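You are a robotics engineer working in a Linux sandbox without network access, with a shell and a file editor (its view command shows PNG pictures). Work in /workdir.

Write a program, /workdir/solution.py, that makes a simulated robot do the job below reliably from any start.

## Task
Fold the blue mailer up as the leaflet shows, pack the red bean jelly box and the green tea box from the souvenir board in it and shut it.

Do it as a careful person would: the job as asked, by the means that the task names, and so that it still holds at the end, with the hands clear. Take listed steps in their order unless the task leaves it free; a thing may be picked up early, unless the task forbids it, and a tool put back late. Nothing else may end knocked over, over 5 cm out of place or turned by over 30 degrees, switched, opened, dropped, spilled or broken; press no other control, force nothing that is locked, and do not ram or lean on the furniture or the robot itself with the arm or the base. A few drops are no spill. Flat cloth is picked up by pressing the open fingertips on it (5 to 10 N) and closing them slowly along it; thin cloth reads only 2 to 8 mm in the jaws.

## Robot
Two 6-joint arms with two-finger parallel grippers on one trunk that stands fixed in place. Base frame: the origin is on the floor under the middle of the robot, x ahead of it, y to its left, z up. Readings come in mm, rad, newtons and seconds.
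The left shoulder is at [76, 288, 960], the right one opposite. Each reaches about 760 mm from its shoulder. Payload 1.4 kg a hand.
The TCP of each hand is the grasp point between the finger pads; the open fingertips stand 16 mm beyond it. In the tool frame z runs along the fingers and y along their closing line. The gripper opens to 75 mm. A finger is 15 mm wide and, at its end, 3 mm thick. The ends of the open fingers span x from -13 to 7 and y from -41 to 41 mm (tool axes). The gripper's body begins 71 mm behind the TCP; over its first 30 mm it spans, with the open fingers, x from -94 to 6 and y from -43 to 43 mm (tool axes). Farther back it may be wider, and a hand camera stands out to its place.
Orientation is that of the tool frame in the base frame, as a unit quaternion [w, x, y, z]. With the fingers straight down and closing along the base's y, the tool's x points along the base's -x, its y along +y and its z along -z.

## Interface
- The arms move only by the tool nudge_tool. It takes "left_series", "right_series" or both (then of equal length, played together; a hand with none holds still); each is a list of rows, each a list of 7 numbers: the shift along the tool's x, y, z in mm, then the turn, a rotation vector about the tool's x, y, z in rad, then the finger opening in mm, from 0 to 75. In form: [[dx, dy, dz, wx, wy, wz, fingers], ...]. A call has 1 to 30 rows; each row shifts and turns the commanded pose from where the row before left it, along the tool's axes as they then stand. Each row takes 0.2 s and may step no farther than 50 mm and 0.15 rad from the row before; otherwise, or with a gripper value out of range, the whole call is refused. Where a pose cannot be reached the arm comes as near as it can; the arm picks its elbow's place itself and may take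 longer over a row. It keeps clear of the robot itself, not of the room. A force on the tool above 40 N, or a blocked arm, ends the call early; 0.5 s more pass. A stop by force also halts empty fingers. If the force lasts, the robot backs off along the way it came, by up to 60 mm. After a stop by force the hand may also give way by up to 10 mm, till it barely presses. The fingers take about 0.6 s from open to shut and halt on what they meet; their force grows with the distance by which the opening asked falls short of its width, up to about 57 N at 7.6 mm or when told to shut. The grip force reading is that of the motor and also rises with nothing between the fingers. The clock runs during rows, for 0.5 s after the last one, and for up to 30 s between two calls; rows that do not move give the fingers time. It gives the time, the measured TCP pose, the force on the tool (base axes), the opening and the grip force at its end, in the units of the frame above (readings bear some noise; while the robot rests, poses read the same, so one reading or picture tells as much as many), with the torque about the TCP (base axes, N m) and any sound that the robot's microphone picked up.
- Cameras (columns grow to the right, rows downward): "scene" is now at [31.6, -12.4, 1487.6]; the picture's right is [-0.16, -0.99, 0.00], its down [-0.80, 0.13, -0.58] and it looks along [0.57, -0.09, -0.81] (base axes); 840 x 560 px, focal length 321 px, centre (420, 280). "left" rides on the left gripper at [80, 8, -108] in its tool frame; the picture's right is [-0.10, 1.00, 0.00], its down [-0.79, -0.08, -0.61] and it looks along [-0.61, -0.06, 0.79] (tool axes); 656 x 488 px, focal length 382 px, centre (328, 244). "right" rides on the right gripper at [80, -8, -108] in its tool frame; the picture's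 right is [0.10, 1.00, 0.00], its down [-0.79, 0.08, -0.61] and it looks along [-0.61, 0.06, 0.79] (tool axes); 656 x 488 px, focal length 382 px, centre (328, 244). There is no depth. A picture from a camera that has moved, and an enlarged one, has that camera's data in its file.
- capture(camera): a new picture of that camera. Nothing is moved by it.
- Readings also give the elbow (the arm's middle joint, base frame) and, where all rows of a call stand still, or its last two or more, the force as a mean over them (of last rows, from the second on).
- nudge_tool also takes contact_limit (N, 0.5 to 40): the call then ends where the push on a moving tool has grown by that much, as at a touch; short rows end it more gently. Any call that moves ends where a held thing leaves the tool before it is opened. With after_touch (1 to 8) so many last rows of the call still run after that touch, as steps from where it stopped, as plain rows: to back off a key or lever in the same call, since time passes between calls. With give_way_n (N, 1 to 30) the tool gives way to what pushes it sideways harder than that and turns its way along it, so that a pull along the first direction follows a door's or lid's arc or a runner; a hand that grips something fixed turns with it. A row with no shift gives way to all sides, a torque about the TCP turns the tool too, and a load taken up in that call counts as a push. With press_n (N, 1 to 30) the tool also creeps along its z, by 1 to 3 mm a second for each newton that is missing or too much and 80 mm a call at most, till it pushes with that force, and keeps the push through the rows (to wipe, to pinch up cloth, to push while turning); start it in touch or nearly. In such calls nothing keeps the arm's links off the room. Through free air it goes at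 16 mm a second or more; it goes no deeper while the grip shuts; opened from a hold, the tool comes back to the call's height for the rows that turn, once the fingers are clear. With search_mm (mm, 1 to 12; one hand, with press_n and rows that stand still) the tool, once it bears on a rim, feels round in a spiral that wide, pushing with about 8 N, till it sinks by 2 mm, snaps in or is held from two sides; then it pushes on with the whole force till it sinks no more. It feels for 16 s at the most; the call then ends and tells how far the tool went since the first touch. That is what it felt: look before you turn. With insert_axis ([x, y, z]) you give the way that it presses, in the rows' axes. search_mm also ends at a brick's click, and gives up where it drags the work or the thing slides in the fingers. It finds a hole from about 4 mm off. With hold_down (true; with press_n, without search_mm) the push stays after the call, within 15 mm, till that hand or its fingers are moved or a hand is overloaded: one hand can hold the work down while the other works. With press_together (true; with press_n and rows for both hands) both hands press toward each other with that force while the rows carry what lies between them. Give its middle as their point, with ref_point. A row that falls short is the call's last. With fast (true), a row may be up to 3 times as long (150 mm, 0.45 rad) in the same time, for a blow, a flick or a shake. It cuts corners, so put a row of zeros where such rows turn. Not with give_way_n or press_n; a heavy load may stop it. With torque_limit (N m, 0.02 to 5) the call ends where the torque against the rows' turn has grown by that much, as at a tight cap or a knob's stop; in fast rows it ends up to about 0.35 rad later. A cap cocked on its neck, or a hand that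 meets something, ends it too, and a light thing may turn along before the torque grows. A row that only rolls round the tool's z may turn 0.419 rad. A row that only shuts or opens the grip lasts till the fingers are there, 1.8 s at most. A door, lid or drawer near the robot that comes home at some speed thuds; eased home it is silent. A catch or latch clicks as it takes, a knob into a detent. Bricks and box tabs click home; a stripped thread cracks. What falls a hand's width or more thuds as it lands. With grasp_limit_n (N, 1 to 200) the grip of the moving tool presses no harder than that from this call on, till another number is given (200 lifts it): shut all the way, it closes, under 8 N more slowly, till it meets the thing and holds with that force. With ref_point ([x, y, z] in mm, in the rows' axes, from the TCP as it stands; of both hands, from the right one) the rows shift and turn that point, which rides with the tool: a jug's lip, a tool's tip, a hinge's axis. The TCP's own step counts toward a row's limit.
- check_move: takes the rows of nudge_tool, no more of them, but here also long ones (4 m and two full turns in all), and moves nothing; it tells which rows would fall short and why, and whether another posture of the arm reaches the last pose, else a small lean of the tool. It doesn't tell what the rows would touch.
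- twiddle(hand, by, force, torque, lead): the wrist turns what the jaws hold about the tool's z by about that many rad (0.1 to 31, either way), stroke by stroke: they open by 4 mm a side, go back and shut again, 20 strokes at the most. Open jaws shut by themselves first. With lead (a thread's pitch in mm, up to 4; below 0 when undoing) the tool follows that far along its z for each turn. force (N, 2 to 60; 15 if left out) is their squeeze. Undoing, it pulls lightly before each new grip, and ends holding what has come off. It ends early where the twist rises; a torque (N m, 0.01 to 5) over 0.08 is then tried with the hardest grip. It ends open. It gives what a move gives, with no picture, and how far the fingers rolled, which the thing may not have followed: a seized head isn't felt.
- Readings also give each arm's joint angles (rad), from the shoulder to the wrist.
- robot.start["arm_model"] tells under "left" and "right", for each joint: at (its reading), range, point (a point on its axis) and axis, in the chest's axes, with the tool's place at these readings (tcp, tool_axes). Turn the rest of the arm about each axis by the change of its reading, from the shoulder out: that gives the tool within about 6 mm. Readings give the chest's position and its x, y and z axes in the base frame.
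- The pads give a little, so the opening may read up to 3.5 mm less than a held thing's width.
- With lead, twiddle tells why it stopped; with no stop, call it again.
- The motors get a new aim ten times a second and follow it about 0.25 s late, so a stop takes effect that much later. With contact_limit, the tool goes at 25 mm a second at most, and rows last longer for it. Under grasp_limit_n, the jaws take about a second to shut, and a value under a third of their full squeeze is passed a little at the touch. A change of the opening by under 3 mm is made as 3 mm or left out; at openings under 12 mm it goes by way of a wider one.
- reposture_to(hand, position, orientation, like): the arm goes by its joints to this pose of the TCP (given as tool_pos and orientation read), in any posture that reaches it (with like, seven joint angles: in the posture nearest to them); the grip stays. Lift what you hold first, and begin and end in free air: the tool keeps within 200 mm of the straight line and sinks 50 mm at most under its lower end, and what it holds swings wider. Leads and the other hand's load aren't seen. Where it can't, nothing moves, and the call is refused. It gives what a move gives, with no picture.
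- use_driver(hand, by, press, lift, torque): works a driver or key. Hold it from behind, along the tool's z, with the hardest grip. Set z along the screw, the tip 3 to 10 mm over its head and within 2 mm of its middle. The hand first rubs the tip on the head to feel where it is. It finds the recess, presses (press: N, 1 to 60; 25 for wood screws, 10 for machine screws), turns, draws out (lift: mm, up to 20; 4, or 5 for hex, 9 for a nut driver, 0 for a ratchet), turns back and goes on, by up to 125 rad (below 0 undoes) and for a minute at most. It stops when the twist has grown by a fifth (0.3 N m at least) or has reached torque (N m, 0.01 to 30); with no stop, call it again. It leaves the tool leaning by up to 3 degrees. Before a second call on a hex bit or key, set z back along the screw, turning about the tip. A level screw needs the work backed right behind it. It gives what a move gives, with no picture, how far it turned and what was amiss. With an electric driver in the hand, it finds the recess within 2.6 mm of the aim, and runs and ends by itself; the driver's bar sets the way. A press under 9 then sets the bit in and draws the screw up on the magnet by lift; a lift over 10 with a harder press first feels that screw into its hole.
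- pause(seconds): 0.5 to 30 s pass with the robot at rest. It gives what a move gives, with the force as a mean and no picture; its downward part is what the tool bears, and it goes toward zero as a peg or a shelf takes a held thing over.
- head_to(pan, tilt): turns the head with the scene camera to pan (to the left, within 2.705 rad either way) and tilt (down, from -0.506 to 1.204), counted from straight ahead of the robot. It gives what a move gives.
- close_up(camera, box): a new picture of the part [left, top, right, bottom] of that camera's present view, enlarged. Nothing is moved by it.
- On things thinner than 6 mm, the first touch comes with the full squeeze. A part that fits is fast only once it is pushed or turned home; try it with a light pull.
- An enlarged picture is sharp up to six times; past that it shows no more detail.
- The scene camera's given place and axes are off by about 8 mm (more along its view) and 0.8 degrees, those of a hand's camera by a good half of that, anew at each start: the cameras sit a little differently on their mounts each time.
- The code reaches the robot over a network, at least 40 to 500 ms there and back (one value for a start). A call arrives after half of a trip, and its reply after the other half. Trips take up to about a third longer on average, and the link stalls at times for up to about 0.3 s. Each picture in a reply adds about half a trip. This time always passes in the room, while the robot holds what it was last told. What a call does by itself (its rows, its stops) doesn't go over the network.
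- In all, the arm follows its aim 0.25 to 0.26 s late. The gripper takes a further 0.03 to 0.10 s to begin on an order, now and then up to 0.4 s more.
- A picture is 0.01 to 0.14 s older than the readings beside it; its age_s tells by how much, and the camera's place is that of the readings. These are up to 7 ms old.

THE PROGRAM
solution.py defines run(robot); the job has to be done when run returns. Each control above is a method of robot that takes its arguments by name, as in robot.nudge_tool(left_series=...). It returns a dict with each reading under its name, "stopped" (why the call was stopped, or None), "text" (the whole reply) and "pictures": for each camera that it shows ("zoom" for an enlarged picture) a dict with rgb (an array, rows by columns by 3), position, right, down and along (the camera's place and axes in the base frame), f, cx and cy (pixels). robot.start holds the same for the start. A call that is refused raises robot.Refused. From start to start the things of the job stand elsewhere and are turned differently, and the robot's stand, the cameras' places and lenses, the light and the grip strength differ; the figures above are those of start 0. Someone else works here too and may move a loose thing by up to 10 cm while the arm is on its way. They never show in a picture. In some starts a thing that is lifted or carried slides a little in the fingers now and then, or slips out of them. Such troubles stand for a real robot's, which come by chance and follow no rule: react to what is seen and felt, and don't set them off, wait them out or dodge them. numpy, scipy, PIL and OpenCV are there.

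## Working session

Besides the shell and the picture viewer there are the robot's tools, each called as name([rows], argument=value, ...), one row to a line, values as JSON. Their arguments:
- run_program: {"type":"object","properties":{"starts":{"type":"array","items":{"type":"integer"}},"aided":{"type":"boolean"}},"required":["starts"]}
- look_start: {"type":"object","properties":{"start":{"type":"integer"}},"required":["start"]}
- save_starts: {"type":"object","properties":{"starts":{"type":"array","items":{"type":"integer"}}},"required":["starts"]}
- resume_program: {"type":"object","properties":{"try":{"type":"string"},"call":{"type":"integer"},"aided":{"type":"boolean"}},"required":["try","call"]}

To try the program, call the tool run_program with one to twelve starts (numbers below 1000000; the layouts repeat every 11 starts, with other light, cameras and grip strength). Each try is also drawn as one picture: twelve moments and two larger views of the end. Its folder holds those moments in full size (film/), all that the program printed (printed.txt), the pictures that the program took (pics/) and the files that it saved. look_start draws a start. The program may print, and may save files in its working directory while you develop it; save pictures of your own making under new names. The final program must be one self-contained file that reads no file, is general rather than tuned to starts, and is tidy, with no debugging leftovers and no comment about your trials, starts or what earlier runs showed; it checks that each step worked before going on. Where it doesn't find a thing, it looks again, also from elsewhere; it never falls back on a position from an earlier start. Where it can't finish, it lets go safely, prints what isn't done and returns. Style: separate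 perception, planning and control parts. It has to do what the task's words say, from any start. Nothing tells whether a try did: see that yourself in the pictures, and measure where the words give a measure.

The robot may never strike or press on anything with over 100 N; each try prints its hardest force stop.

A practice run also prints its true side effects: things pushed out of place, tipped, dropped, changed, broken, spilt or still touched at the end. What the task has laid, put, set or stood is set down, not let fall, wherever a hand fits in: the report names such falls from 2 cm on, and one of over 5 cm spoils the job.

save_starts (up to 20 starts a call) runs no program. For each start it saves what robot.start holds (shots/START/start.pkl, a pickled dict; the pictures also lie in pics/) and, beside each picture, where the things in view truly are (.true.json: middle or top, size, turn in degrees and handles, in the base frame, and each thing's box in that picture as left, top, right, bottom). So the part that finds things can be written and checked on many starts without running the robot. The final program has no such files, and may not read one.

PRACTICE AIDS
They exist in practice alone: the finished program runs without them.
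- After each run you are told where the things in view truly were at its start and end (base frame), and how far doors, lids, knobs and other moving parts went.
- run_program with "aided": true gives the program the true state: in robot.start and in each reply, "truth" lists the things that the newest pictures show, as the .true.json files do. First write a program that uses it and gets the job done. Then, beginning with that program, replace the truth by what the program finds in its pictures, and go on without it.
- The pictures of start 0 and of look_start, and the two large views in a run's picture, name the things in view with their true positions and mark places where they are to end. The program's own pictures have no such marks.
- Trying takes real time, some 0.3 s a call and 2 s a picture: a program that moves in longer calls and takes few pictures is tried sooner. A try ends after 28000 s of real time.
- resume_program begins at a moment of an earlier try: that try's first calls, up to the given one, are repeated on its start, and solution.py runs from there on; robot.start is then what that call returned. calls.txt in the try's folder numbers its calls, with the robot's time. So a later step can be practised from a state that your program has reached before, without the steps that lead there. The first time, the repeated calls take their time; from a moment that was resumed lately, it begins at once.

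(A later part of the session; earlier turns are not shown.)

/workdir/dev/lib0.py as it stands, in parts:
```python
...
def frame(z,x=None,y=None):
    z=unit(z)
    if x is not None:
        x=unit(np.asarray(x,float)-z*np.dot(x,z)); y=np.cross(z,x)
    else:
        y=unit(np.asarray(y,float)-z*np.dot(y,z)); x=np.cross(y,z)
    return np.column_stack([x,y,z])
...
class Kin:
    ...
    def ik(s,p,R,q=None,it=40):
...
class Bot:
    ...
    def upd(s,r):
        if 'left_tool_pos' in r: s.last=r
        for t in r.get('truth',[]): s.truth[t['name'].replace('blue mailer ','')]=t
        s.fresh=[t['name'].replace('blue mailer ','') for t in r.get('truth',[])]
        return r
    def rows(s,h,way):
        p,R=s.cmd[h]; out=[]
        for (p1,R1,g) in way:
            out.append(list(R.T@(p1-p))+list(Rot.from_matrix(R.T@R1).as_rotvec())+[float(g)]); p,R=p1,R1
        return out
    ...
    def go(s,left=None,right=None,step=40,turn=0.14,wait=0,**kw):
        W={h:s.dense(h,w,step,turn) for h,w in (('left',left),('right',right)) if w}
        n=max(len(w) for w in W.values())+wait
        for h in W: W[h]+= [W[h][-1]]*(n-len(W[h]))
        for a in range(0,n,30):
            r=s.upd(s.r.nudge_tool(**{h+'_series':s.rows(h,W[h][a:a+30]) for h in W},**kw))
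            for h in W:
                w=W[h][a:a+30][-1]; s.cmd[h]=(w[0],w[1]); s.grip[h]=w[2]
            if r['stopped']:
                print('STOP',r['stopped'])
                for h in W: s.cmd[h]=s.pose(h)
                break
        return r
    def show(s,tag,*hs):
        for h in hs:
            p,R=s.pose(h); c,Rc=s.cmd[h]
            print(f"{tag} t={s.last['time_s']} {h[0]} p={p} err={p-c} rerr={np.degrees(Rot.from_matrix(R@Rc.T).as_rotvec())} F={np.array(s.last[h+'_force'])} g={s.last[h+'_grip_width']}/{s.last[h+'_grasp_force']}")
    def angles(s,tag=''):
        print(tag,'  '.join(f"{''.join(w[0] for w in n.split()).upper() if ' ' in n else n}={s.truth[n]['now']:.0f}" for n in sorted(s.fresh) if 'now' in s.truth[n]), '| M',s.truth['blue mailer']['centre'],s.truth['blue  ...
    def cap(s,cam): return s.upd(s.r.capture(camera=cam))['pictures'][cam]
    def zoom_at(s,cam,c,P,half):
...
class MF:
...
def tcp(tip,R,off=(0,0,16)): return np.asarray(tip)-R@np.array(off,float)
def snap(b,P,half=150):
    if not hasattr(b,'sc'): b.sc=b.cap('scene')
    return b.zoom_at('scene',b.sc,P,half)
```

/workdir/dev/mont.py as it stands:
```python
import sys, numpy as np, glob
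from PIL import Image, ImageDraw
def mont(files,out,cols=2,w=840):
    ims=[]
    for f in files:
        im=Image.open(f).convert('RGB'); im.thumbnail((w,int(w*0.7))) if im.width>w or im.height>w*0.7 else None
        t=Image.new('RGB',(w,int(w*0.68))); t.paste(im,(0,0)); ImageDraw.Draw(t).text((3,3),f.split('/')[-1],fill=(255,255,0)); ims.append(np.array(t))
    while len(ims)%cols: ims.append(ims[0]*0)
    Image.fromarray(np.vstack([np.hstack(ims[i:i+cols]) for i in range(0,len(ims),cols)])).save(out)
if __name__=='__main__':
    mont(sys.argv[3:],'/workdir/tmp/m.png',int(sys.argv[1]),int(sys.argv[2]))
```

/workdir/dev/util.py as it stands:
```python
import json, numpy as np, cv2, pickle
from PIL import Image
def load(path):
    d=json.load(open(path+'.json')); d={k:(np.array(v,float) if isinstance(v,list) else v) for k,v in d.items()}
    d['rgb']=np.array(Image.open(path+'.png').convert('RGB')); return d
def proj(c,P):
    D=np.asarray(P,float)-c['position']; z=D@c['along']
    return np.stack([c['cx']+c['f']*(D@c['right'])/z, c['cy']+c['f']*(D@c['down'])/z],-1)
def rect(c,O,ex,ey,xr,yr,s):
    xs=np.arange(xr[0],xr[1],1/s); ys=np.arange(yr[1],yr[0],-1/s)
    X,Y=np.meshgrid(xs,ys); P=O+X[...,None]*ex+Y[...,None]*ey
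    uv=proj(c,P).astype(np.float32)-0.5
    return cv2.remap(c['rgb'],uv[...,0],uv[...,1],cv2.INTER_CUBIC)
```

```bash
cd /workdir; R=$(ls -d runs/* | tail -1); cat $R/printed.txt | cut -c1-220; python3 dev/mont.py 2 840 $(ls $R/pics/*.png | grep -v 000_ | grep -v scene)
```

```text
[ 0.3  0.3 -0.9]
lo 1.0
(array([-0.5,  0.8,  1.8,  0.7,  0.8, -0.3]), 0.049021177976768894) (array([ 0.7,  1. ,  1.2,  0.5,  1.6, -0. ]), 0.0007852143317027765)
above t=6.2 l p=[378.8 357.6 797.7] err=[3.1 4.5 3. ] rerr=[ 0.8 -0.3 -0.2] F=[0.2 0.5 1.5] g=40.0/0.1
above t=6.2 r p=[455.5  62.5 789.5] err=[1.7 3.  7.5] rerr=[ 0.7 -0.2 -0.4] F=[ 0.2 -0.6  2.3] g=0.0/43.3
r16 t=7.2 r p=[454.9  61.7 779.4] err=[1.1 2.2 6.4] rerr=[ 0.6 -0.1 -0.5] F=[-0.5 -0.3  1.8] g=0.0/44.0
[58.2  1.8 22.5]
r14 t=8.3 r p=[455.4  61.9 778.1] err=[1.6 2.4 7.1] rerr=[ 0.6 -0.1 -0.5] F=[ 0.7 -0.6  2.7] g=0.0/43.9
[58.1  2.3 21.2]
r12 t=9.3 r p=[455.   61.8 776.2] err=[1.2 2.3 7.2] rerr=[ 0.6 -0.1 -0.5] F=[ 1.  -0.1  2.1] g=0.0/43.5
[58.1  1.9 19.3]
r10 t=10.4 r p=[455.1  61.4 775. ] err=[1.3 1.9 8. ] rerr=[ 0.7 -0.2 -0.5] F=[0.6 1.3 1.9] g=0.0/43.5
[58.5  1.9 18.1]
r8 t=11.4 r p=[454.7  61.1 772.8] err=[0.9 1.6 7.8] rerr=[ 0.6 -0.2 -0.5] F=[-0.7  0.2  2.4] g=0.0/43.8
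[58.7  1.5 15.9]
r6 t=12.4 r p=[455.   61.4 771.3] err=[1.2 1.9 8.3] rerr=[ 0.6 -0.2 -0.5] F=[0.7 0.  1.8] g=0.0/43.8
[58.5  1.8 14.4]
r4 t=13.5 r p=[454.7  61.  768.5] err=[0.9 1.5 7.5] rerr=[ 0.6 -0.1 -0.5] F=[ 0.1 -1.7  2.2] g=0.0/43.9
[58.8  1.4 11.6]
r2 t=14.6 r p=[454.5  60.8 765.7] err=[0.7 1.3 6.7] rerr=[ 0.5 -0.2 -0.5] F=[-0.4 -1.4  2. ] g=0.0/44.1
[58.9  1.2  8.7]
r0 t=15.6 r p=[455.4  61.7 765. ] err=[1.6 2.2 8. ] rerr=[ 0.6 -0.2 -0.5] F=[0.7 0.6 1.9] g=0.0/44.0
[58.3  2.3  8.1]
r-2 t=16.7 r p=[455.7  61.  763.9] err=[1.9 1.5 8.9] rerr=[ 0.7 -0.2 -0.6] F=[-5.6 -4.8  3.2] g=0.0/43.2
[59.   2.4  7. ]
r-4 t=17.7 r p=[455.2  61.5 764.1] err=[ 1.4  2.  11.1] rerr=[ 0.6 -0.2 -0.5] F=[-0.2 -1.1  2.2] g=0.0/44.0
[58.4  2.   7.2]
r-6 t=18.8 r p=[455.1  61.6 763.9] err=[ 1.3  2.1 12.9] rerr=[ 0.6 -0.2 -0.5] F=[-1.7 -0.8  3.9] g=0.0/44.4
[58.3  2.   7. ]
r-8 t=19.8 r p=[455.1  61.6 763.7] err=[ 1.3  2.1 14.7] rerr=[ 0.6 -0.2 -0.5] F=[-1.4 -1.7  4.8] g=0.0/44.1
[58.3  2.   6.8]
r-10 t=20.9 r p=[455.9  62.  763.5] err=[ 2.1  2.5 16.5] rerr=[ 0.8 -0.4 -0.4] F=[-0.6 -0.2  5.1] g=0.0/44.3
[58.1  2.9  6.6]
l16 t=21.9 l p=[377.6 357.  788. ] err=[1.9 3.9 2.3] rerr=[ 0.8  0.1 -0.2] F=[-1.7 -1.1  1.9] g=40.0/0.1
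[-248.6    3.    18.3]
l14 t=23.0 l p=[378.  356.8 786.9] err=[2.3 3.7 3.2] rerr=[ 0.8 -0.1 -0.2] F=[1.5 0.1 2. ] g=40.0/0.1
[-248.3    3.4   17.2]
l12 t=24.0 l p=[378.1 357.3 784.7] err=[2.4 4.2 3. ] rerr=[ 0.8 -0.3 -0.3] F=[0.7 1.1 1.7] g=40.0/0.0
[-248.7    3.7   15. ]
l10 t=25.0 l p=[378.2 356.7 783. ] err=[2.5 3.6 3.3] rerr=[ 0.8 -0.3 -0.3] F=[ 0.4 -0.4  2.4] g=40.0/0.0
[-248.1    3.6   13.3]
l8 t=26.1 l p=[378.3 356.9 781.1] err=[2.6 3.8 3.4] rerr=[ 0.8 -0.3 -0.3] F=[1.4 0.3 2. ] g=40.0/0.1
[-248.3    3.8   11.4]
l6 t=27.1 l p=[378.6 356.7 779.4] err=[2.9 3.6 3.7] rerr=[ 0.8 -0.3 -0.3] F=[-0.5  0.2  1.6] g=40.0/0.0
[-248.     4.     9.7]
l4 t=28.2 l p=[377.7 356.  777.3] err=[2.  2.9 3.6] rerr=[ 0.8 -0.3 -0.3] F=[-0.6  0.7  2. ] g=40.0/0.1
[-247.6    3.     7.6]
l2 t=29.2 l p=[378.  356.2 775.3] err=[2.3 3.1 3.6] rerr=[ 1.  -0.5 -0.4] F=[0.1 0.8 0.8] g=40.0/0.0
[-247.7    3.4    5.6]
l0 t=30.3 l p=[378.2 356.1 772.9] err=[2.5 3.  3.2] rerr=[ 0.9 -0.4 -0.4] F=[ 0.  -0.1  1.8] g=40.0/0.1
[-247.6    3.5    3.2]
l-2 t=31.3 l p=[378.3 356.4 770.7] err=[2.6 3.3 3. ] rerr=[ 0.9 -0.4 -0.4] F=[0.2 1.2 1.6] g=40.0/0.1
[-247.9    3.7    1. ]
l-4 t=32.4 l p=[377.5 356.2 769.6] err=[1.8 3.1 3.9] rerr=[ 0.8 -0.2 -0.5] F=[0.4 0.  3.1] g=40.0/0.0
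[-247.8    2.8   -0.1]
l-6 t=33.5 l p=[377.5 356.5 769.5] err=[1.8 3.4 5.8] rerr=[ 0.8 -0.2 -0.3] F=[0.  0.1 3.4] g=40.0/0.1
[-248.1    2.9   -0.2]
l-8 t=34.5 l p=[377.6 356.4 769.3] err=[1.9 3.3 7.6] rerr=[ 0.8 -0.2 -0.3] F=[-1.8 -0.5  4.7] g=39.8/0.0
[-248.     2.9   -0.4]
l-10 t=35.5 l p=[377.6 356.6 769.2] err=[1.9 3.5 9.5] rerr=[ 0.7 -0.4 -0.3] F=[-2.   0.4  5.6] g=39.8/0.1
[-248.1    3.    -0.5]
x-243 t=38.1 l p=[378.2 356.1 769. ] err=[1.9 4.9 9.3] rerr=[ 0.7 -0.3 -0. ] F=[-1.2  2.   4.6] g=40.0/0.2
[-247.5    3.4   -0.7]
 BW=-0  FW=0  LBE=0  LFE=0  LIW=-0  LOW=0  LWT=-0  RBE=0  RFE=0  RIW=0  ROW=0  RWT=-0 | M [442.0, 122.0, 744.0] -74.0 0
x-240 t=39.2 l p=[379.  355.7 769. ] err=[1.9 7.4 9.3] rerr=[ 0.7 -0.   0.2] F=[-0.9  3.6  4.3] g=40.0/0.1
[-246.9    3.9   -0.7]
 BW=-0  FW=0  LBE=0  LFE=0  LIW=-0  LOW=0  LWT=-0  RBE=0  RFE=0  RIW=-0  ROW=0  RWT=-0 | M [442.0, 122.0, 744.0] -74.0 0
x-237 t=40.3 l p=[379.7 355.4 768.9] err=[ 1.8 10.   9.2] rerr=[0.7 0.1 0.7] F=[3.1 9.  4.8] g=39.8/0.2
[-246.4    4.4   -0.8]
 BW=-0  FW=0  LBE=0  LFE=0  LIW=-0  LOW=0  LWT=-0  RBE=0  RFE=0  RIW=0  ROW=0  RWT=-0 | M [442.0, 122.0, 744.0] -74.0 0
x-234 t=41.3 l p=[380.  355.  768.8] err=[ 1.2 12.5  9.1] rerr=[0.8 0.2 1.1] F=[0.  7.6 5.2] g=39.8/0.1
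[-246.     4.5   -0.9]
 BW=-0  FW=0  LBE=0  LFE=0  LIW=-0  LOW=0  LWT=-0  RBE=0  RFE=0  RIW=0  ROW=0  RWT=-0 | M [442.0, 122.0, 744.0] -74.0 0
x-231 t=42.4 l p=[380.4 354.4 768.6] err=[ 0.8 14.8  8.9] rerr=[0.7 0.4 1.4] F=[0.4 8.8 5.9] g=39.8/0.0
[-245.4    4.7   -1.1]
 BW=-0  FW=0  LBE=0  LFE=0  LIW=-0  LOW=0  LWT=-0  RBE=0  RFE=0  RIW=-0  ROW=0  RWT=-0 | M [442.0, 122.0, 744.0] -74.0 0
x-228 t=43.4 l p=[381.4 352.1 768.5] err=[ 1.  15.4  8.8] rerr=[1.  0.1 1.4] F=[0.3 8.7 6.1] g=39.8/0.1
[-243.     5.1   -1.1]
 BW=-0  FW=0  LBE=0  LFE=0  LIW=-0  LOW=0  LWT=-0  RBE=0  RFE=0  RIW=0  ROW=0  RWT=-0 | M [442.0, 122.0, 744.0] -74.0 0
x-225 t=44.5 l p=[382.8 350.3 768.4] err=[ 1.6 16.4  8.7] rerr=[1.  0.2 1.7] F=[0.  9.9 5.8] g=39.8/0.1
[-240.8    5.9   -1.2]
 BW=-0  FW=0  LBE=0  LFE=0  LIW=-0  LOW=0  LWT=-0  RBE=0  RFE=0  RIW=0  ROW=0  RWT=-0 | M [442.0, 122.0, 744.0] -74.0 0
x-222 t=45.5 l p=[384.4 347.3 768.4] err=[ 2.3 16.3  8.7] rerr=[ 1.3 -0.1  1.4] F=[ 0.1 10.8  8.7] g=39.8/0.1
[-237.6    6.8   -1.2]
 BW=-0  FW=0  LBE=0  LFE=0  LIW=-0  LOW=0  LWT=-0  RBE=0  RFE=0  RIW=0  ROW=0  RWT=-0 | M [442.0, 122.0, 744.0] -74.0 0
x-219 t=46.5 l p=[386.2 344.4 768.6] err=[ 3.3 16.3  8.9] rerr=[ 1.4 -0.1  1.4] F=[2.6 9.6 3.3] g=40.0/0.0
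[-234.4    7.8   -1. ]
 BW=-0  FW=0  LBE=0  LFE=0  LIW=-0  LOW=0  LWT=-0  RBE=0  RFE=0  RIW=0  ROW=0  RWT=-0 | M [442.0, 122.0, 744.0] -74.0 0
x-216 t=47.6 l p=[387.5 342.3 768.4] err=[ 3.8 17.1  8.7] rerr=[ 1.4 -0.2  1.5] F=[0.  9.2 6.2] g=39.8/0.1
[-232.     8.5   -1.2]
 BW=-0  FW=0  LBE=0  LFE=-0  LIW=-0  LOW=0  LWT=-0  RBE=0  RFE=0  RIW=-0  ROW=0  RWT=-0 | M [442.0, 122.0, 744.0] -74.0 0
up1 t=49.7 l p=[387.7 341.  768.4] err=[ 3.8 16.3  5.7] rerr=[ 1.6 -0.2  1.3] F=[-0.2  9.6  4.8] g=39.8/0.1
[-230.8    8.4   -1.2]
 BW=-0  FW=0  LBE=0  LFE=0  LIW=-0  LOW=0  LWT=-0  RBE=0  RFE=0  RIW=0  ROW=0  RWT=-0 | M [442.0, 122.0, 744.0] -74.0 0
up2 t=50.7 l p=[388.1 337.4 768.7] err=[ 4.1 13.1  3. ] rerr=[ 1.5 -0.5  0.9] F=[1.8 7.6 3.3] g=39.8/0.1
[-227.1    7.9   -0.9]
 BW=-0  FW=0  LBE=0  LFE=0  LIW=-0  LOW=0  LWT=-0  RBE=0  RFE=0  RIW=0  ROW=0  RWT=-0 | M [442.0, 122.0, 744.0] -74.0 0
up3 t=51.8 l p=[386.  331.8 769. ] err=[1.9 8.  0.3] rerr=[1.1 0.  0.2] F=[ 2.9  4.4 -0.2] g=40.0/0.1
[-222.2    4.1   -0.6]
 BW=-0  FW=0  LBE=0  LFE=0  LIW=0  LOW=0  LWT=0  RBE=0  RFE=0  RIW=0  ROW=0  RWT=0 | M [444.0, 118.0, 744.0] -73.0 0
up4 t=52.9 l p=[385.  330.1 769.1] err=[ 0.7  6.8 -2.6] rerr=[1.  0.2 0.3] F=[ 3.   4.2 -0.5] g=40.0/0.1
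[-220.8    2.6   -0.5]
 BW=-0  FW=0  LBE=0  LFE=0  LIW=0  LOW=0  LWT=0  RBE=0  RFE=0  RIW=0  ROW=0  RWT=0 | M [445.0, 117.0, 744.0] -73.0 0
up5 t=53.9 l p=[384.  329.1 769.3] err=[-0.4  6.3 -5.4] rerr=[0.9 0.3 0.1] F=[ 2.1  2.2 -2.5] g=40.0/0.3
[-220.1    1.3   -0.3]
 BW=-0  FW=0  LBE=0  LFE=0  LIW=0  LOW=0  LWT=0  RBE=0  RFE=0  RIW=0  ROW=0  RWT=0 | M [445.0, 116.0, 744.0] -73.0 0
up6 t=55.0 l p=[383.6 327.8 771.8] err=[-1.   5.5 -5.9] rerr=[ 0.9  0.4 -0.1] F=[ 2.5  3.  -2.1] g=40.0/0.1
[-219.     0.5    2.2]
 BW=-0  FW=0  LBE=0  LFE=0  LIW=0  LOW=-0  LWT=0  RBE=0  RFE=0  RIW=0  ROW=0  RWT=0 | M [445.0, 116.0, 744.0] -73.0 0
up7 t=56.0 l p=[383.8 326.7 775.4] err=[-0.9  4.9 -5.3] rerr=[ 0.8  0.3 -0.3] F=[ 2.6  2.4 -2.6] g=40.0/0.0
[-217.8    0.5    5.8]
 BW=-0  FW=0  LBE=0  LFE=0  LIW=0  LOW=-0  LWT=0  RBE=0  RFE=0  RIW=0  ROW=0  RWT=0 | M [445.0, 116.0, 744.0] -73.0 0
```

View /workdir/tmp/m.png

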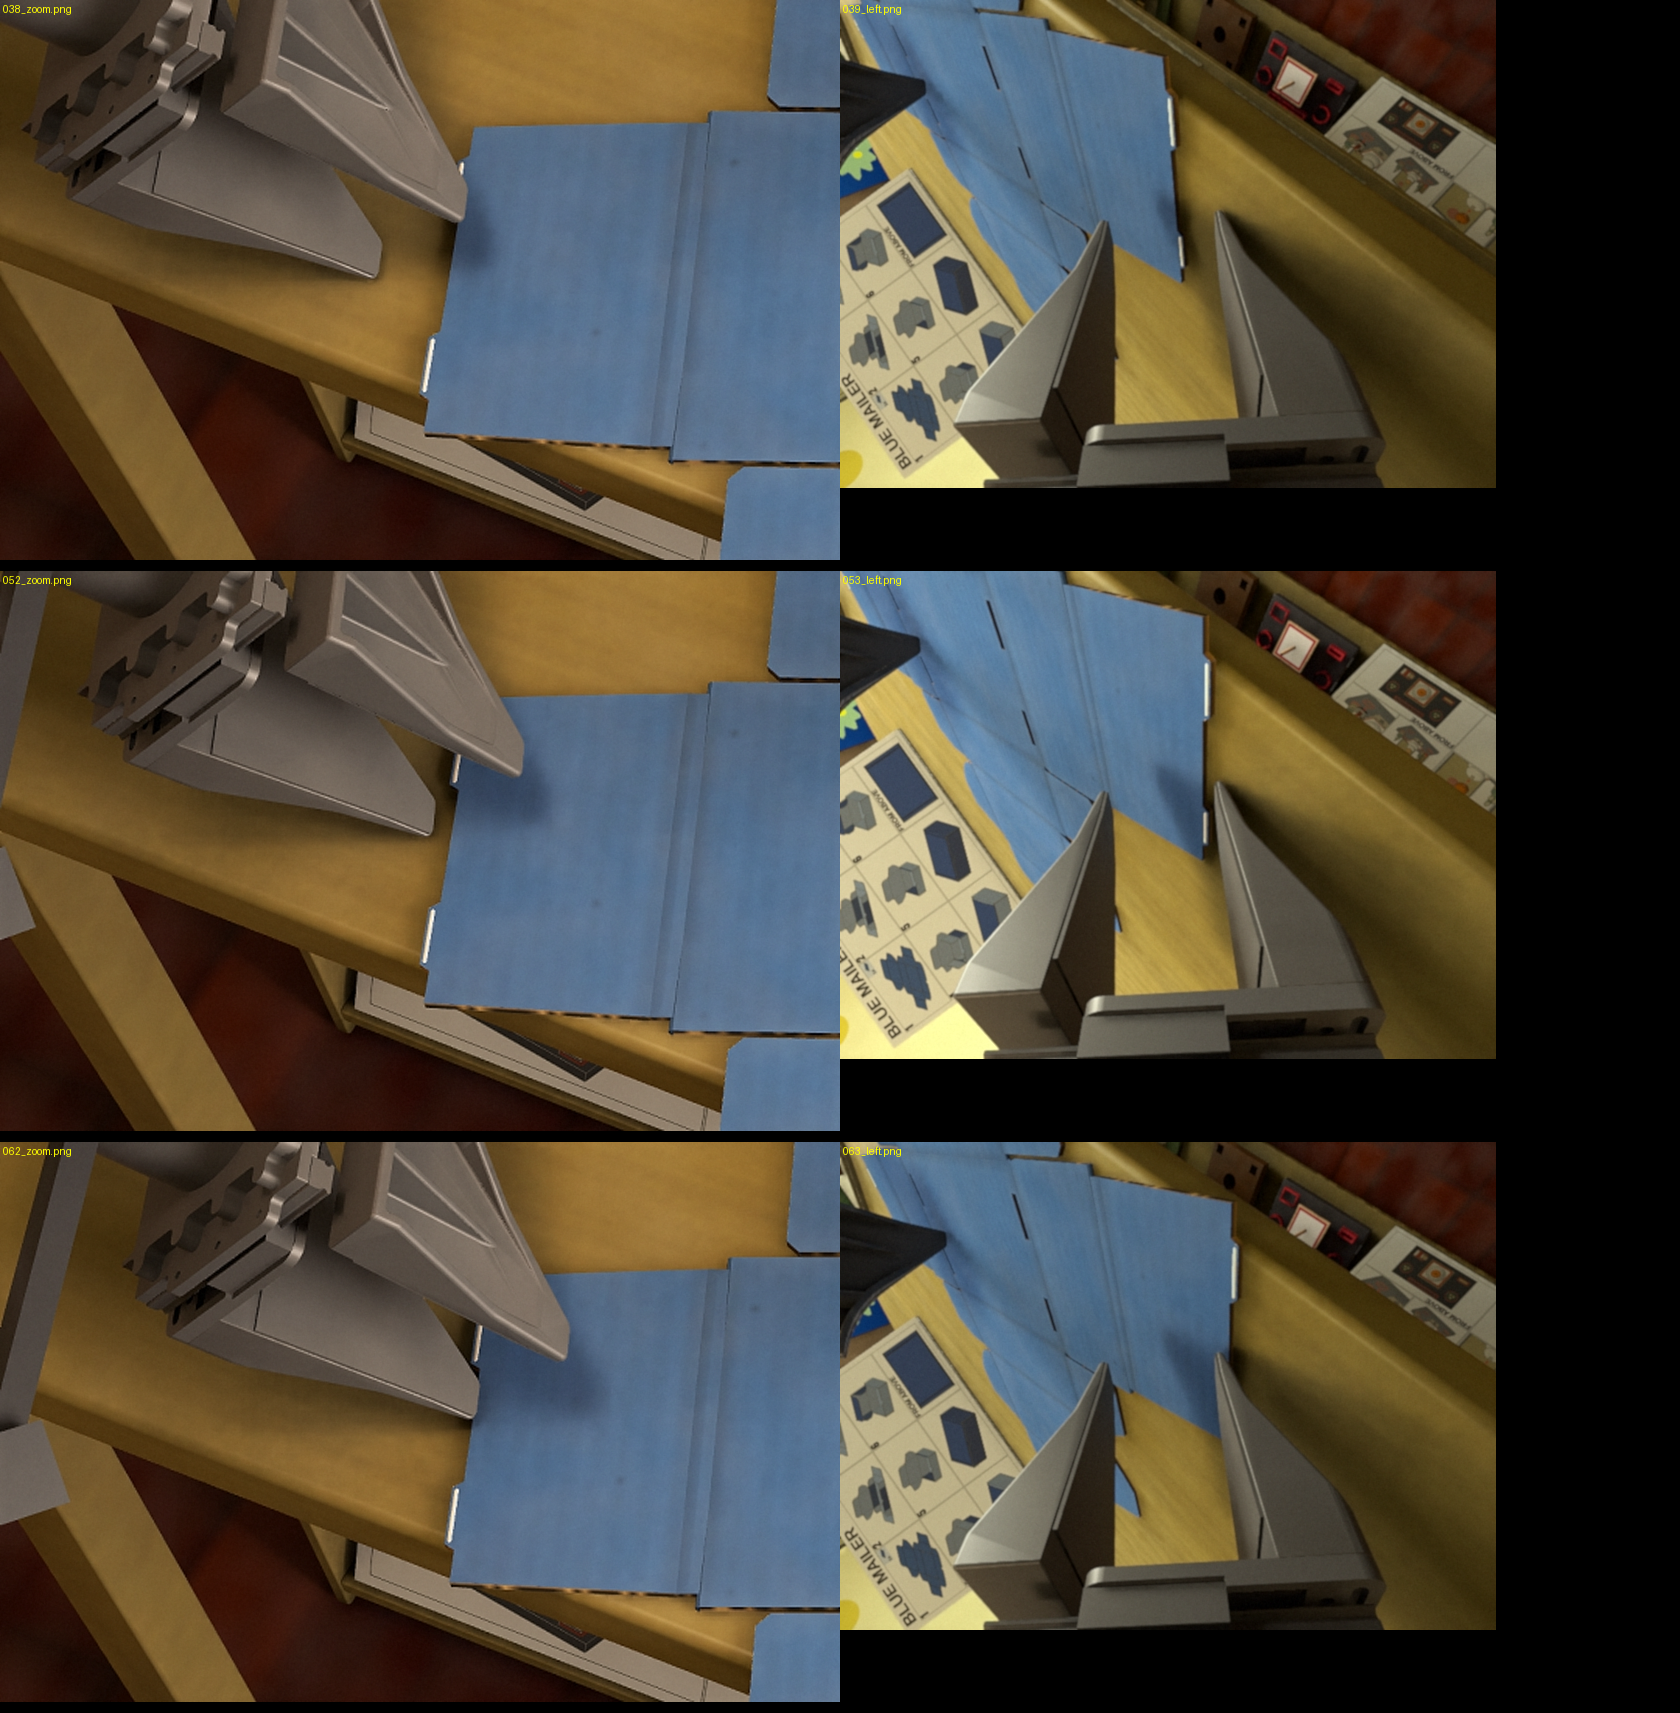

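```bash
cd /workdir; cat >> dev/util.py <<'EOF'
def hit(c,uv,z):
    uv=np.asarray(uv,float); d=np.array(c['along'])+np.multiply.outer((uv[...,0]-c['cx'])/c['f'],c['right'])+np.multiply.outer((uv[...,1]-c['cy'])/c['f'],c['down'])
    return np.array(c['position'])+d*((z-c['position'][2])/d[...,2])[...,None]
EOF
python3 - <<'EOF'
import sys; sys.path.insert(0,'dev')
from util import *; from lib0 import *
ims=[]
for s in range(11):
    d=pickle.load(open(f'shots/{s}/start.pkl','rb')); c=d['pictures']['scene']
    c={k:(np.array(v) if isinstance(v,list) else v) for k,v in c.items()}
    T=[t for t in json.load(open(f'shots/{s}/pics/000_scene.true.json'))['things'] if t['name']=='blue mailer'][0]
    im=rect(c,np.array([0,0,T['centre'][2]]),-Y,X,(-750,600),(200,1000),0.4)
    for x in range(200,1000,100): cv2.line(im,(0,int((1000-x)*.4)),(20,int((1000-x)*.4)),(255,255,255)); cv2.putText(im,str(x),(20,int((1000-x)*.4)),0,0.35,(255,255,255))
    cv2.line(im,(300,0),(300,320),(255,255,255))
    for y in (300,-300): cv2.circle(im,(int((750-y)*.4),int(940*.4)),int(536*.4),(255,0,255))
    cv2.putText(im,str(s),(60,20),0,0.7,(255,255,0),2)
    ims.append(im)
ims.append(ims[0]*0)
Image.fromarray(np.vstack([np.hstack(ims[i:i+3]) for i in range(0,12,3)])).save('tmp/a.png')
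EOF
```

```text
(no output)
```

View /workdir/tmp/a.png

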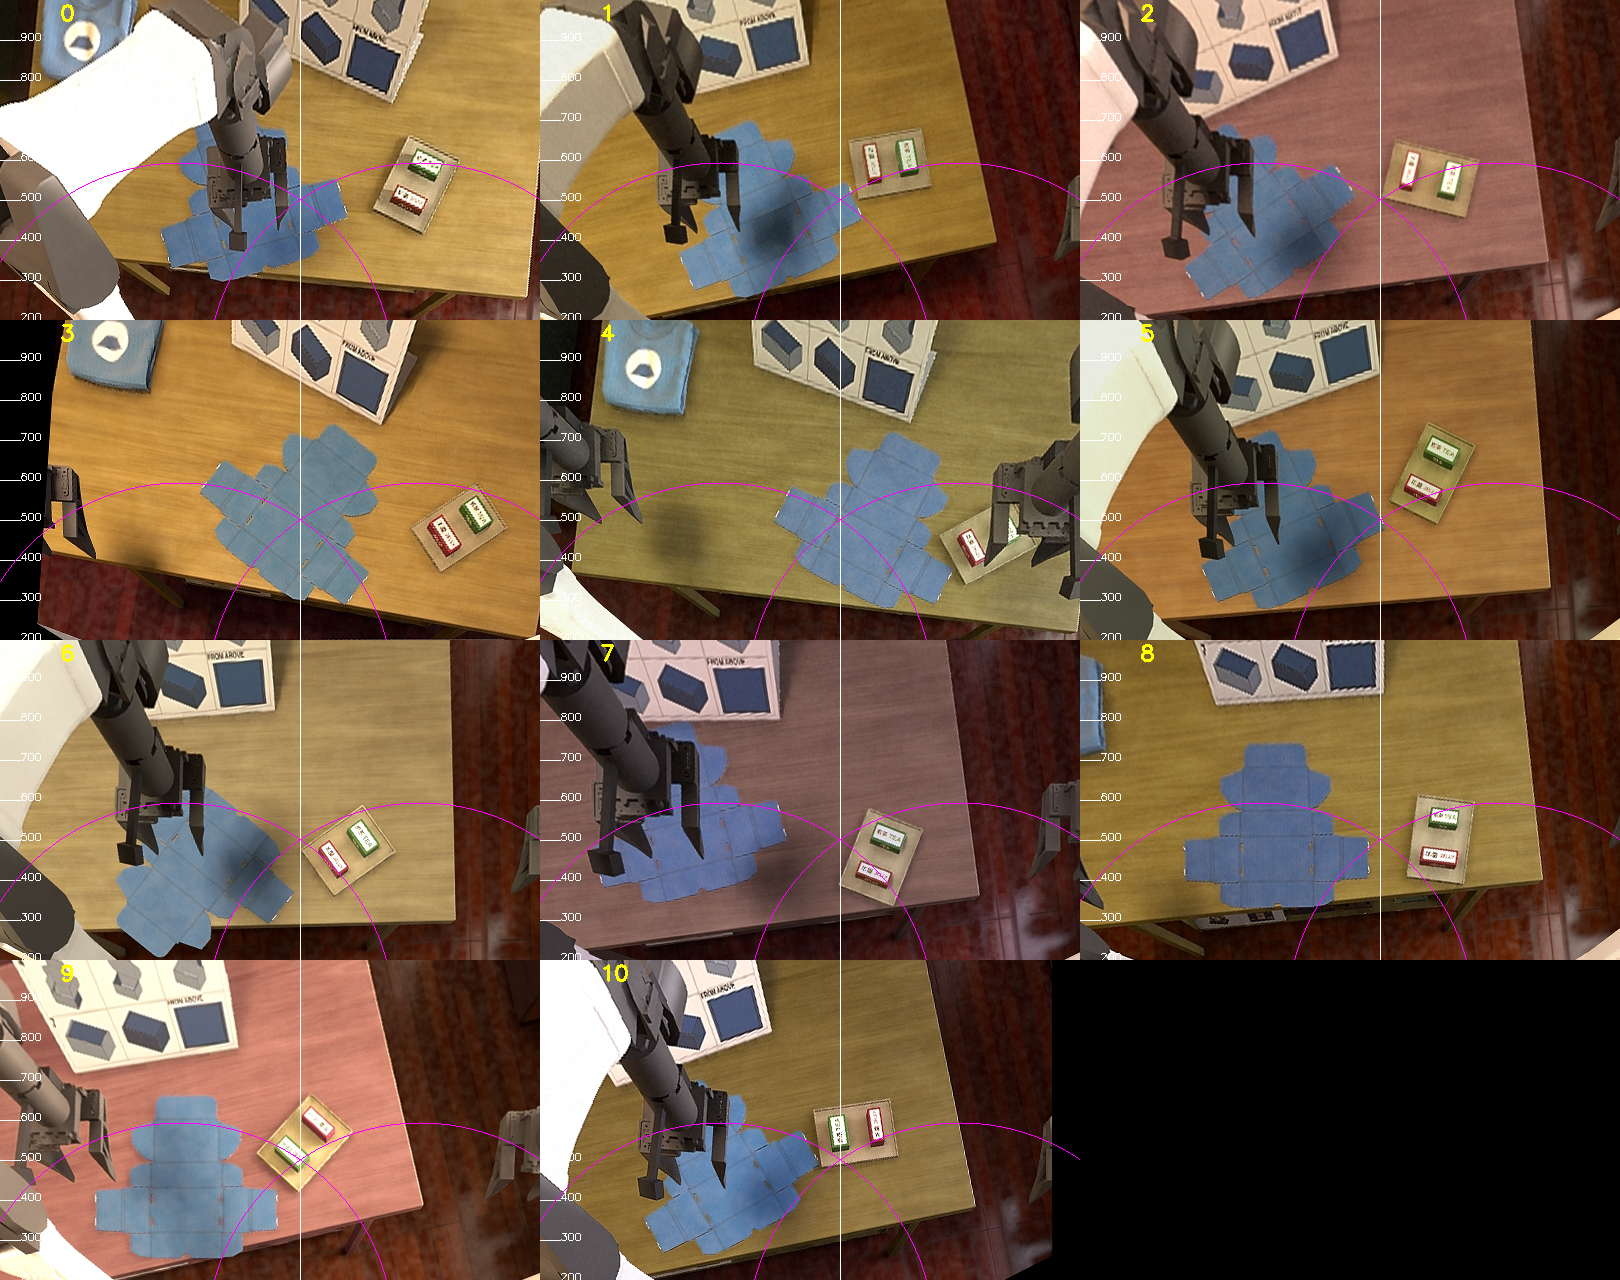

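```bash
cd /workdir; cat > dev/e3.py <<'EOF'
def run(robot):
    b=Bot(robot); M=MF(b.truth['blue mailer'])
    b.upd(robot.head_to(pan=0.1,tilt=1.05))
    R=frame(-Z,x=-M.ey)
    b.go(left=[(tcp(M(0,0,30),R),R,75)])
    b.go(left=[(tcp(M(0,0,-12),R),R,75)],step=10); b.show('press','left')
    M2=MF(dict(centre=[375,50,M.O[2]+1.5],yaw=-94)); R2=frame(-Z,x=-M2.ey)
    b.go(left=[(tcp(M2(0,0,-12),R2),R2,75)],step=10,turn=0.05); b.show('drag','left')
    b.go(left=[(tcp(M2(0,0,60),R2),R2,75)]); b.angles('dragged')
    M=MF(b.truth['blue mailer'])
    Rr=frame(M.d(-0.5,0.2,-1),x=M.d(1,0,0)*0-M.ey)
    Rl=frame(M.d(0.3,1,-1),x=M.d(0,-1,-1)*-1)
    KL=Kin(robot.start['arm_model']['left'])
    for xx in (M.d(0,1,1),M.d(0,-1,-1),M.d(1,0,0),M.d(-1,0,0)):
        Rl=frame(M.d(0.5,0.6,-1),x=xx)
        print(KL.ik(tcp(M(-50,-135,-10),Rl),Rl),KL.ik(tcp(M(-50,-20,20),Rl),Rl))
    Rl=frame(M.d(0.5,0.6,-1),x=M.d(0,-1,-1))
    b.go(left=[(tcp(M(-50,-150,80),Rl),Rl,0)],right=[(tcp(M(80,30,120),Rr),Rr,0),(tcp(M(80,30,30),Rr),Rr,0)])
    b.go(right=[(tcp(M(80,30,-16),Rr),Rr,0)],step=10); b.show('hold','right')
    def P(th,r=48,o=5): 
        t=math.radians(th); return tcp(M(-50,-56.5-r*math.cos(t)-o*math.sin(t),1.5+r*math.sin(t)-o*math.cos(t)),Rl)
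    b.go(left=[(tcp(M(-50,-150,-20),Rl),Rl,0),(P(-20),Rl,0)],step=15); b.show('under','left'); b.angles()
    snap(b,M(0,-50),150)
    prev=0
    for top,back in ((30,-20),(60,-20),(90,10),(120,30),(150,40),(170,50)):
        b.go(left=[(P(a),Rl,0) for a in range(prev,top+1,10)],step=15,wait=2); a1=b.truth['front wall']['now']; f=b.last['left_mean force']
        if top in (60,120): snap(b,M(0,-50),150)
        b.go(left=[(P(a),Rl,0) for a in range(top,back-1,-10)],step=15,wait=2); a2=b.truth['front wall']['now']
        b.upd(robot.pause(seconds=10)); a3=b.truth['front wall']['now']
        print(top,'held',a1,f,'released',a2,'10s',a3, b.truth['blue mailer']['centre'],b.truth['blue mailer']['tilt'],'front wall' in b.fresh); prev=back
    snap(b,M(0,-50),150); b.angles()
EOF
cat dev/lib0.py dev/e3.py > solution.py; cat > dev/last.sh <<'EOF'
#!/bin/bash
# montage of the last run's pictures: last.sh cols width pattern
cd /workdir; R=$(ls -d runs/* | sort -V | tail -1); python3 dev/mont.py ${1:-2} ${2:-700} $(ls $R/pics/*.png | grep -v 000_ | grep -E "${3:-zoom}" | tail -${4:-12})
EOF
chmod +x dev/last.sh
```

```text
(no output)
```

run_program(starts=[0], aided=true)

```text
start 0: the program ran to its end; ended at 124 s after 31 calls; force stops 0; side effects: parcel is still touched; picture: runs/006_start0/film.png
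truly, at the start (base frame, mm): blue mailer middle [442.0, 122.0, 744.0], turned -74.0 degrees; red bean jelly box middle [491.0, -261.0, 760.0], turned -116.0 degrees; blue mailer inside top [446.0, 123.0, 746.0], turned -74.0 degrees; green tea box middle [579.0, -303.0, 759.0], turned -116.0 degrees; blue mailer front wall middle [357.0, 97.0, 744.0], turned to 0.0 degrees (shut 90.0, open 0.0); blue mailer right front ear middle [390.0, -13.0, 744.0], turned to -0.0 degrees (shut 90.0, open 0.0); blue mailer left front ear middle [326.0, 208.0, 744.0], turned to -0.0 degrees (shut 90.0, open 0.0); blue mailer right outer wall middle [477.0, 1.0, 744.0], turned to -0.0 degrees (shut 90.0, open 0.0); blue mailer left outer wall middle [407.0, 243.0, 744.0], turned to -0.0 degrees (shut 90.0, open 0.0); blue mailer right wall top middle [487.0, -33.0, 744.0], turned to 0.0 degrees (shut 90.0, open 0.0); blue mailer left wall top middle [397.0, 277.0, 744.0], turned to 0.0 degrees (shut 90.0, open 0.0); blue mailer back wall middle [528.0, 147.0, 744.0], turned to -0.0 degrees (shut 90.0, open 0.0); blue mailer right inner wall middle [497.0, -67.0, 744.0], turned to 0.0 degrees (shut 90.0, open 0.0); blue mailer left inner wall middle [387.0, 311.0, 744.0], turned to 0.0 degrees (shut 90.0, open 0.0); blue mailer right back ear middle [558.0, 36.0, 744.0], turned to 0.0 degrees (shut 90.0, open 0.0); blue mailer left back ear middle [494.0, 257.0, 744.0], turned to 0.0 degrees (shut 90.0, open 0.0)
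truly, at the end (base frame, mm): blue mailer middle [420.0, 92.0, 744.0], turned -75.0 degrees; red bean jelly box middle [491.0, -261.0, 760.0], turned -116.0 degrees; blue mailer inside top [424.0, 93.0, 746.0], turned -75.0 degrees; green tea box middle [579.0, -303.0, 759.0], turned -116.0 degrees; blue mailer right outer wall middle [451.0, -30.0, 744.0], turned to 0.0 degrees (shut 90.0, open 0.0); blue mailer right back ear middle [533.0, 2.0, 744.0], turned to 0.0 degrees (shut 90.0, open 0.0); blue mailer right wall top middle [460.0, -65.0, 744.0], turned to 0.0 degrees (shut 90.0, open 0.0); blue mailer back wall middle [506.0, 114.0, 744.0], turned to -0.0 degrees (shut 90.0, open 0.0); blue mailer right inner wall middle [469.0, -99.0, 744.0], turned to -0.0 degrees (shut 90.0, open 0.0); blue mailer right front ear middle [364.0, -42.0, 744.0], turned to 0.0 degrees (shut 90.0, open 0.0); blue mailer right lid wing middle [617.0, 33.0, 744.0], turned to 0.0 degrees (shut 90.0, open 0.0); blue mailer front wall middle [334.0, 69.0, 744.0], turned to 0.0 degrees (shut 90.0, open 0.0); blue mailer left front ear middle [306.0, 181.0, 744.0], turned to 0.0 degrees (shut 90.0, open 0.0); blue mailer lid middle [591.0, 136.0, 744.0], turned to 0.0 degrees (shut 90.0, open 0.0); blue mailer left back ear middle [476.0, 225.0, 744.0], turned to 0.0 degrees (shut 90.0, open 0.0); blue mailer left outer wall middle [388.0, 214.0, 744.0], turned to -0.0 degrees (shut 90.0, open 0.0)
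truly, parts that move: blue mailer front wall turns from 90 (shut) to 0 (open) degrees: 0 at the start, 0 to 0 on the way, 0 at the end; blue mailer right front ear turns from 90 (shut) to 0 (open) degrees: -0 at the start, -0 to -0 on the way, 0 at the end; blue mailer left front ear turns from 90 (shut) to 0 (open) degrees: -0 at the start, -0 to -0 on the way, 0 at the end; blue mailer right outer wall turns from 90 (shut) to 0 (open) degrees: -0 at the start, -0 to -0 on the way, 0 at the end; blue mailer left outer wall turns from 90 (shut) to 0 (open) degrees: -0 at the start, -0 to -0 on the way, -0 at the end; blue mailer right wall top turns from 90 (shut) to 0 (open) degrees: 0 at the start, 0 to 0 on the way, 0 at the end; blue mailer left wall top turns from 90 (shut) to 0 (open) degrees: 0 at the start, 0 to 0 on the way, 0 at the end; blue mailer back wall turns from 90 (shut) to 0 (open) degrees: -0 at the start, -0 to -0 on the way, -0 at the end
press t=5.2 l p=[444.6 120.1 762.4] err=[ 2.6 -1.9 15.9] rerr=[-0.2 -1.1 -0.7] F=[-3.3  1.   7.1] g=75.0/0.1
drag t=8.2 l p=[397.7  53.3 762.9] err=[22.7  3.3 16.4] rerr=[ 0.4 -4.   0.7] F=[ 8.3 -1.   6.3] g=75.0/0.0
dragged BW=-0  FW=0  LBE=0  LFE=0  LIW=-0  LOW=0  LWT=0  RBE=0  RFE=0  RIW=0  ROW=0  RWT=0 | M [419.0, 89.0, 744.0] -76.0 0
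(array([ 1.1,  0.7,  2.9, -1. ,  1.9, -2.1]), 13.43258222952189) (array([ 0.6,  0.5,  2.8, -0.8,  1.7, -2.1]), 99.35211550880736)
(array([ 0.8,  0.4,  2.8, -0.7,  1.8,  0.7]), 0.0036621852431443364) (array([ 0.4,  0.4,  2.5, -0.4,  1.5,  0.4]), 0.0054066983604904055)
(array([ 0.7,  0.7,  3. , -1.2,  1.7,  2.1]), 64.82575522886279) (array([ 0.3,  0.5,  2.7, -0.7,  1.5,  2.1]), 0.004744556247649991)
(array([ 1. ,  0.4,  2.8, -0.6,  1.9, -0.5]), 0.0011439378715856797) (array([ 0.6,  0.4,  2.5, -0.4,  1.7, -0.9]), 0.058057000643005265)
hold t=15.6 r p=[470.1  12.9 763.6] err=[ 3.7  1.8 23. ] rerr=[ 0.7 -1.   0.2] F=[-0.9 -1.7  7.2] g=0.0/43.4
under t=16.7 l p=[254.7 104.2 831.6] err=[-46.4 -13.4  96.1] rerr=[-0.3 -0.1 -0.1] F=[0.9 1.2 3. ] g=0.0/40.2
 BW=0  FW=0  LFE=0  LOW=0  LWT=0  lid=-0  RBE=0  RFE=0  RIW=-0  RLW=0  ROW=0  RWT=0 | M [420.0, 91.0, 744.0] -76.0 0
30 held 0.0 [-0.98, -0.61, -3.94] released 0.0 10s 0.0 [420.0, 91.0, 744.0] 0 True
60 held 0.0 [-1.35, -0.68, -3.18] released 0.0 10s 0.0 [420.0, 91.0, 744.0] 0 True
90 held 0.0 [-4.39, 1.29, -1.98] released 0.0 10s 0.0 [420.0, 91.0, 744.0] 0 True
120 held 0.0 [-4.32, 1.2, -0.76] released 0.0 10s 0.0 [420.0, 91.0, 744.0] 0 True
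150 held 0.0 [-4.3, 0.53, 0.2] released 0.0 10s 0.0 [420.0, 92.0, 744.0] 0 True
170 held 0.0 [-1.28, -0.95, 2.4] released 0.0 10s 0.0 [420.0, 92.0, 744.0] 0 True
 BW=-0  FW=0  LBE=0  LFE=0  LOW=-0  lid=0  RBE=0  RFE=0  RIW=-0  RLW=0  ROW=0  RWT=0 | M [420.0, 92.0, 744.0] -75.0 0
```

```bash
cd /workdir; dev/last.sh
```

```text
(no output)
```

View /workdir/tmp/m.png

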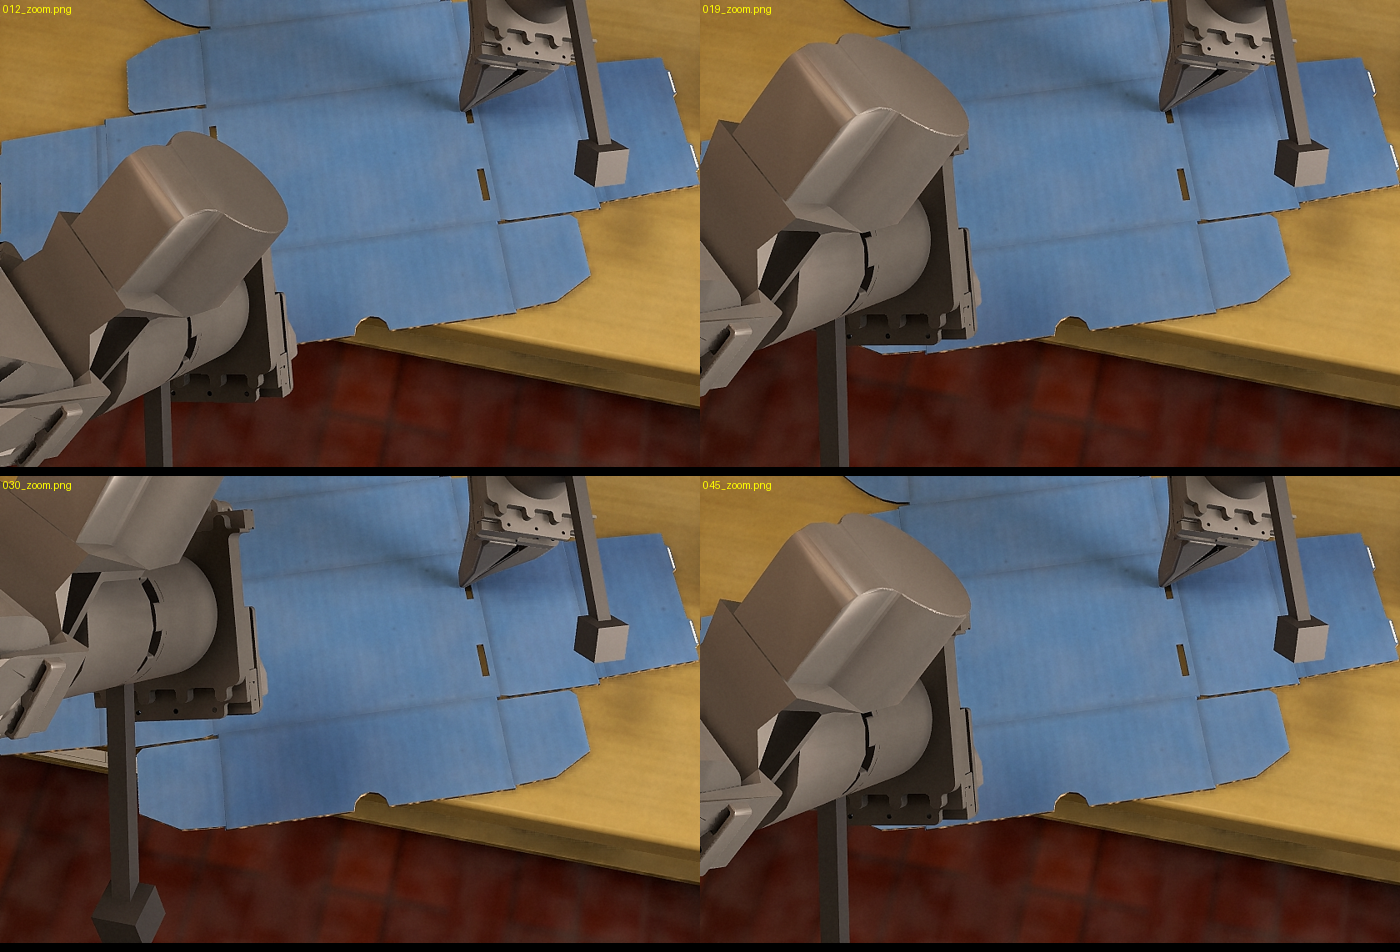

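```bash
cd /workdir; python3 - <<'EOF'
s=open('dev/lib0.py').read()
s=s.replace("""            if r['stopped']:
                print('STOP',r['stopped'])""","""            s.log.append(({h:s.cmd[h] for h in s.cmd},{k:v for k,v in r.items() if k not in('pictures','text')})); pickle.dump((s.r.start.get('arm_model'),s.log),open('log.pkl','wb'))
            if r['stopped']:
                print('STOP',r['stopped'])""")
s=s.replace("    def show(s,tag,*hs):","""    def check(s,h,way):
        p,R=s.cmd[h]; W=[(w[0],w[1],s.grip[h]) for w in way]
        return s.r.check_move(**{h+'_series':s.rows(h,W)})['text']
    def show(s,tag,*hs):""")
open('dev/lib0.py','w').write(s)
EOF
cat > dev/e3.py <<'EOF'
def run(robot):
    b=Bot(robot); M=MF(b.truth['blue mailer'])
    b.upd(robot.head_to(pan=0.1,tilt=1.05))
    Rr=frame(M.d(-0.5,0.2,-1),x=-M.ey)
    Rl=frame(M.d(0.5,0.6,-1),x=M.d(0,-1,-1))
    print(b.check('left',[(np.array([301,117,735.]),Rl)]))
    Rl=frame(M.d(0,0.4,-1),x=M.d(-1,0,0)); g=75; lo=-np.sign(Rl[2,1]); off=(0,lo*g/2,16)
    print(b.check('left',[(tcp(M(-75,-135,-10),Rl,off),Rl)]))
    b.go(left=[(tcp(M(-75,-135,40),Rl,off),Rl,g)],right=[(tcp(M(80,30,120),Rr),Rr,0),(tcp(M(80,30,30),Rr),Rr,0)])
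    b.go(right=[(tcp(M(80,30,-20),Rr),Rr,0)],step=10); b.show('hold','right')
    def P(th,r=55,o=0): 
        t=math.radians(th); return tcp(M(-70,-56.5-r*math.cos(t)-o*math.sin(t),1.5+r*math.sin(t)-o*math.cos(t)),Rl,off)
    b.go(left=[(tcp(M(-75,-135,-18),Rl,off),Rl,g),(tcp(M(-75,-112,-18),Rl,off),Rl,g)],step=15); b.show('under','left'); b.angles()
    snap(b,M(0,-50),150)
    prev=0
    for top,back in ((30,-10),(60,-10),(90,10),(120,30),(150,40),(170,50)):
        b.go(left=[(P(a),Rl,g) for a in range(prev,top+1,10)],step=15,wait=2); a1=b.truth['front wall']['now']; f=b.last['left_mean force']
        if top in (60,120): snap(b,M(0,-50),150)
        b.go(left=[(P(a),Rl,g) for a in range(top,back-1,-10)],step=15,wait=2); a2=b.truth['front wall']['now']
        b.upd(robot.pause(seconds=10)); a3=b.truth['front wall']['now']
        print(top,'held',a1,f,'released',a2,'10s',a3, b.truth['blue mailer']['centre'],b.truth['blue mailer']['tilt'],'front wall' in b.fresh); prev=back
    snap(b,M(0,-50),150); b.angles()
EOF
cat dev/lib0.py dev/e3.py > solution.py
```

```text
(no output)
```

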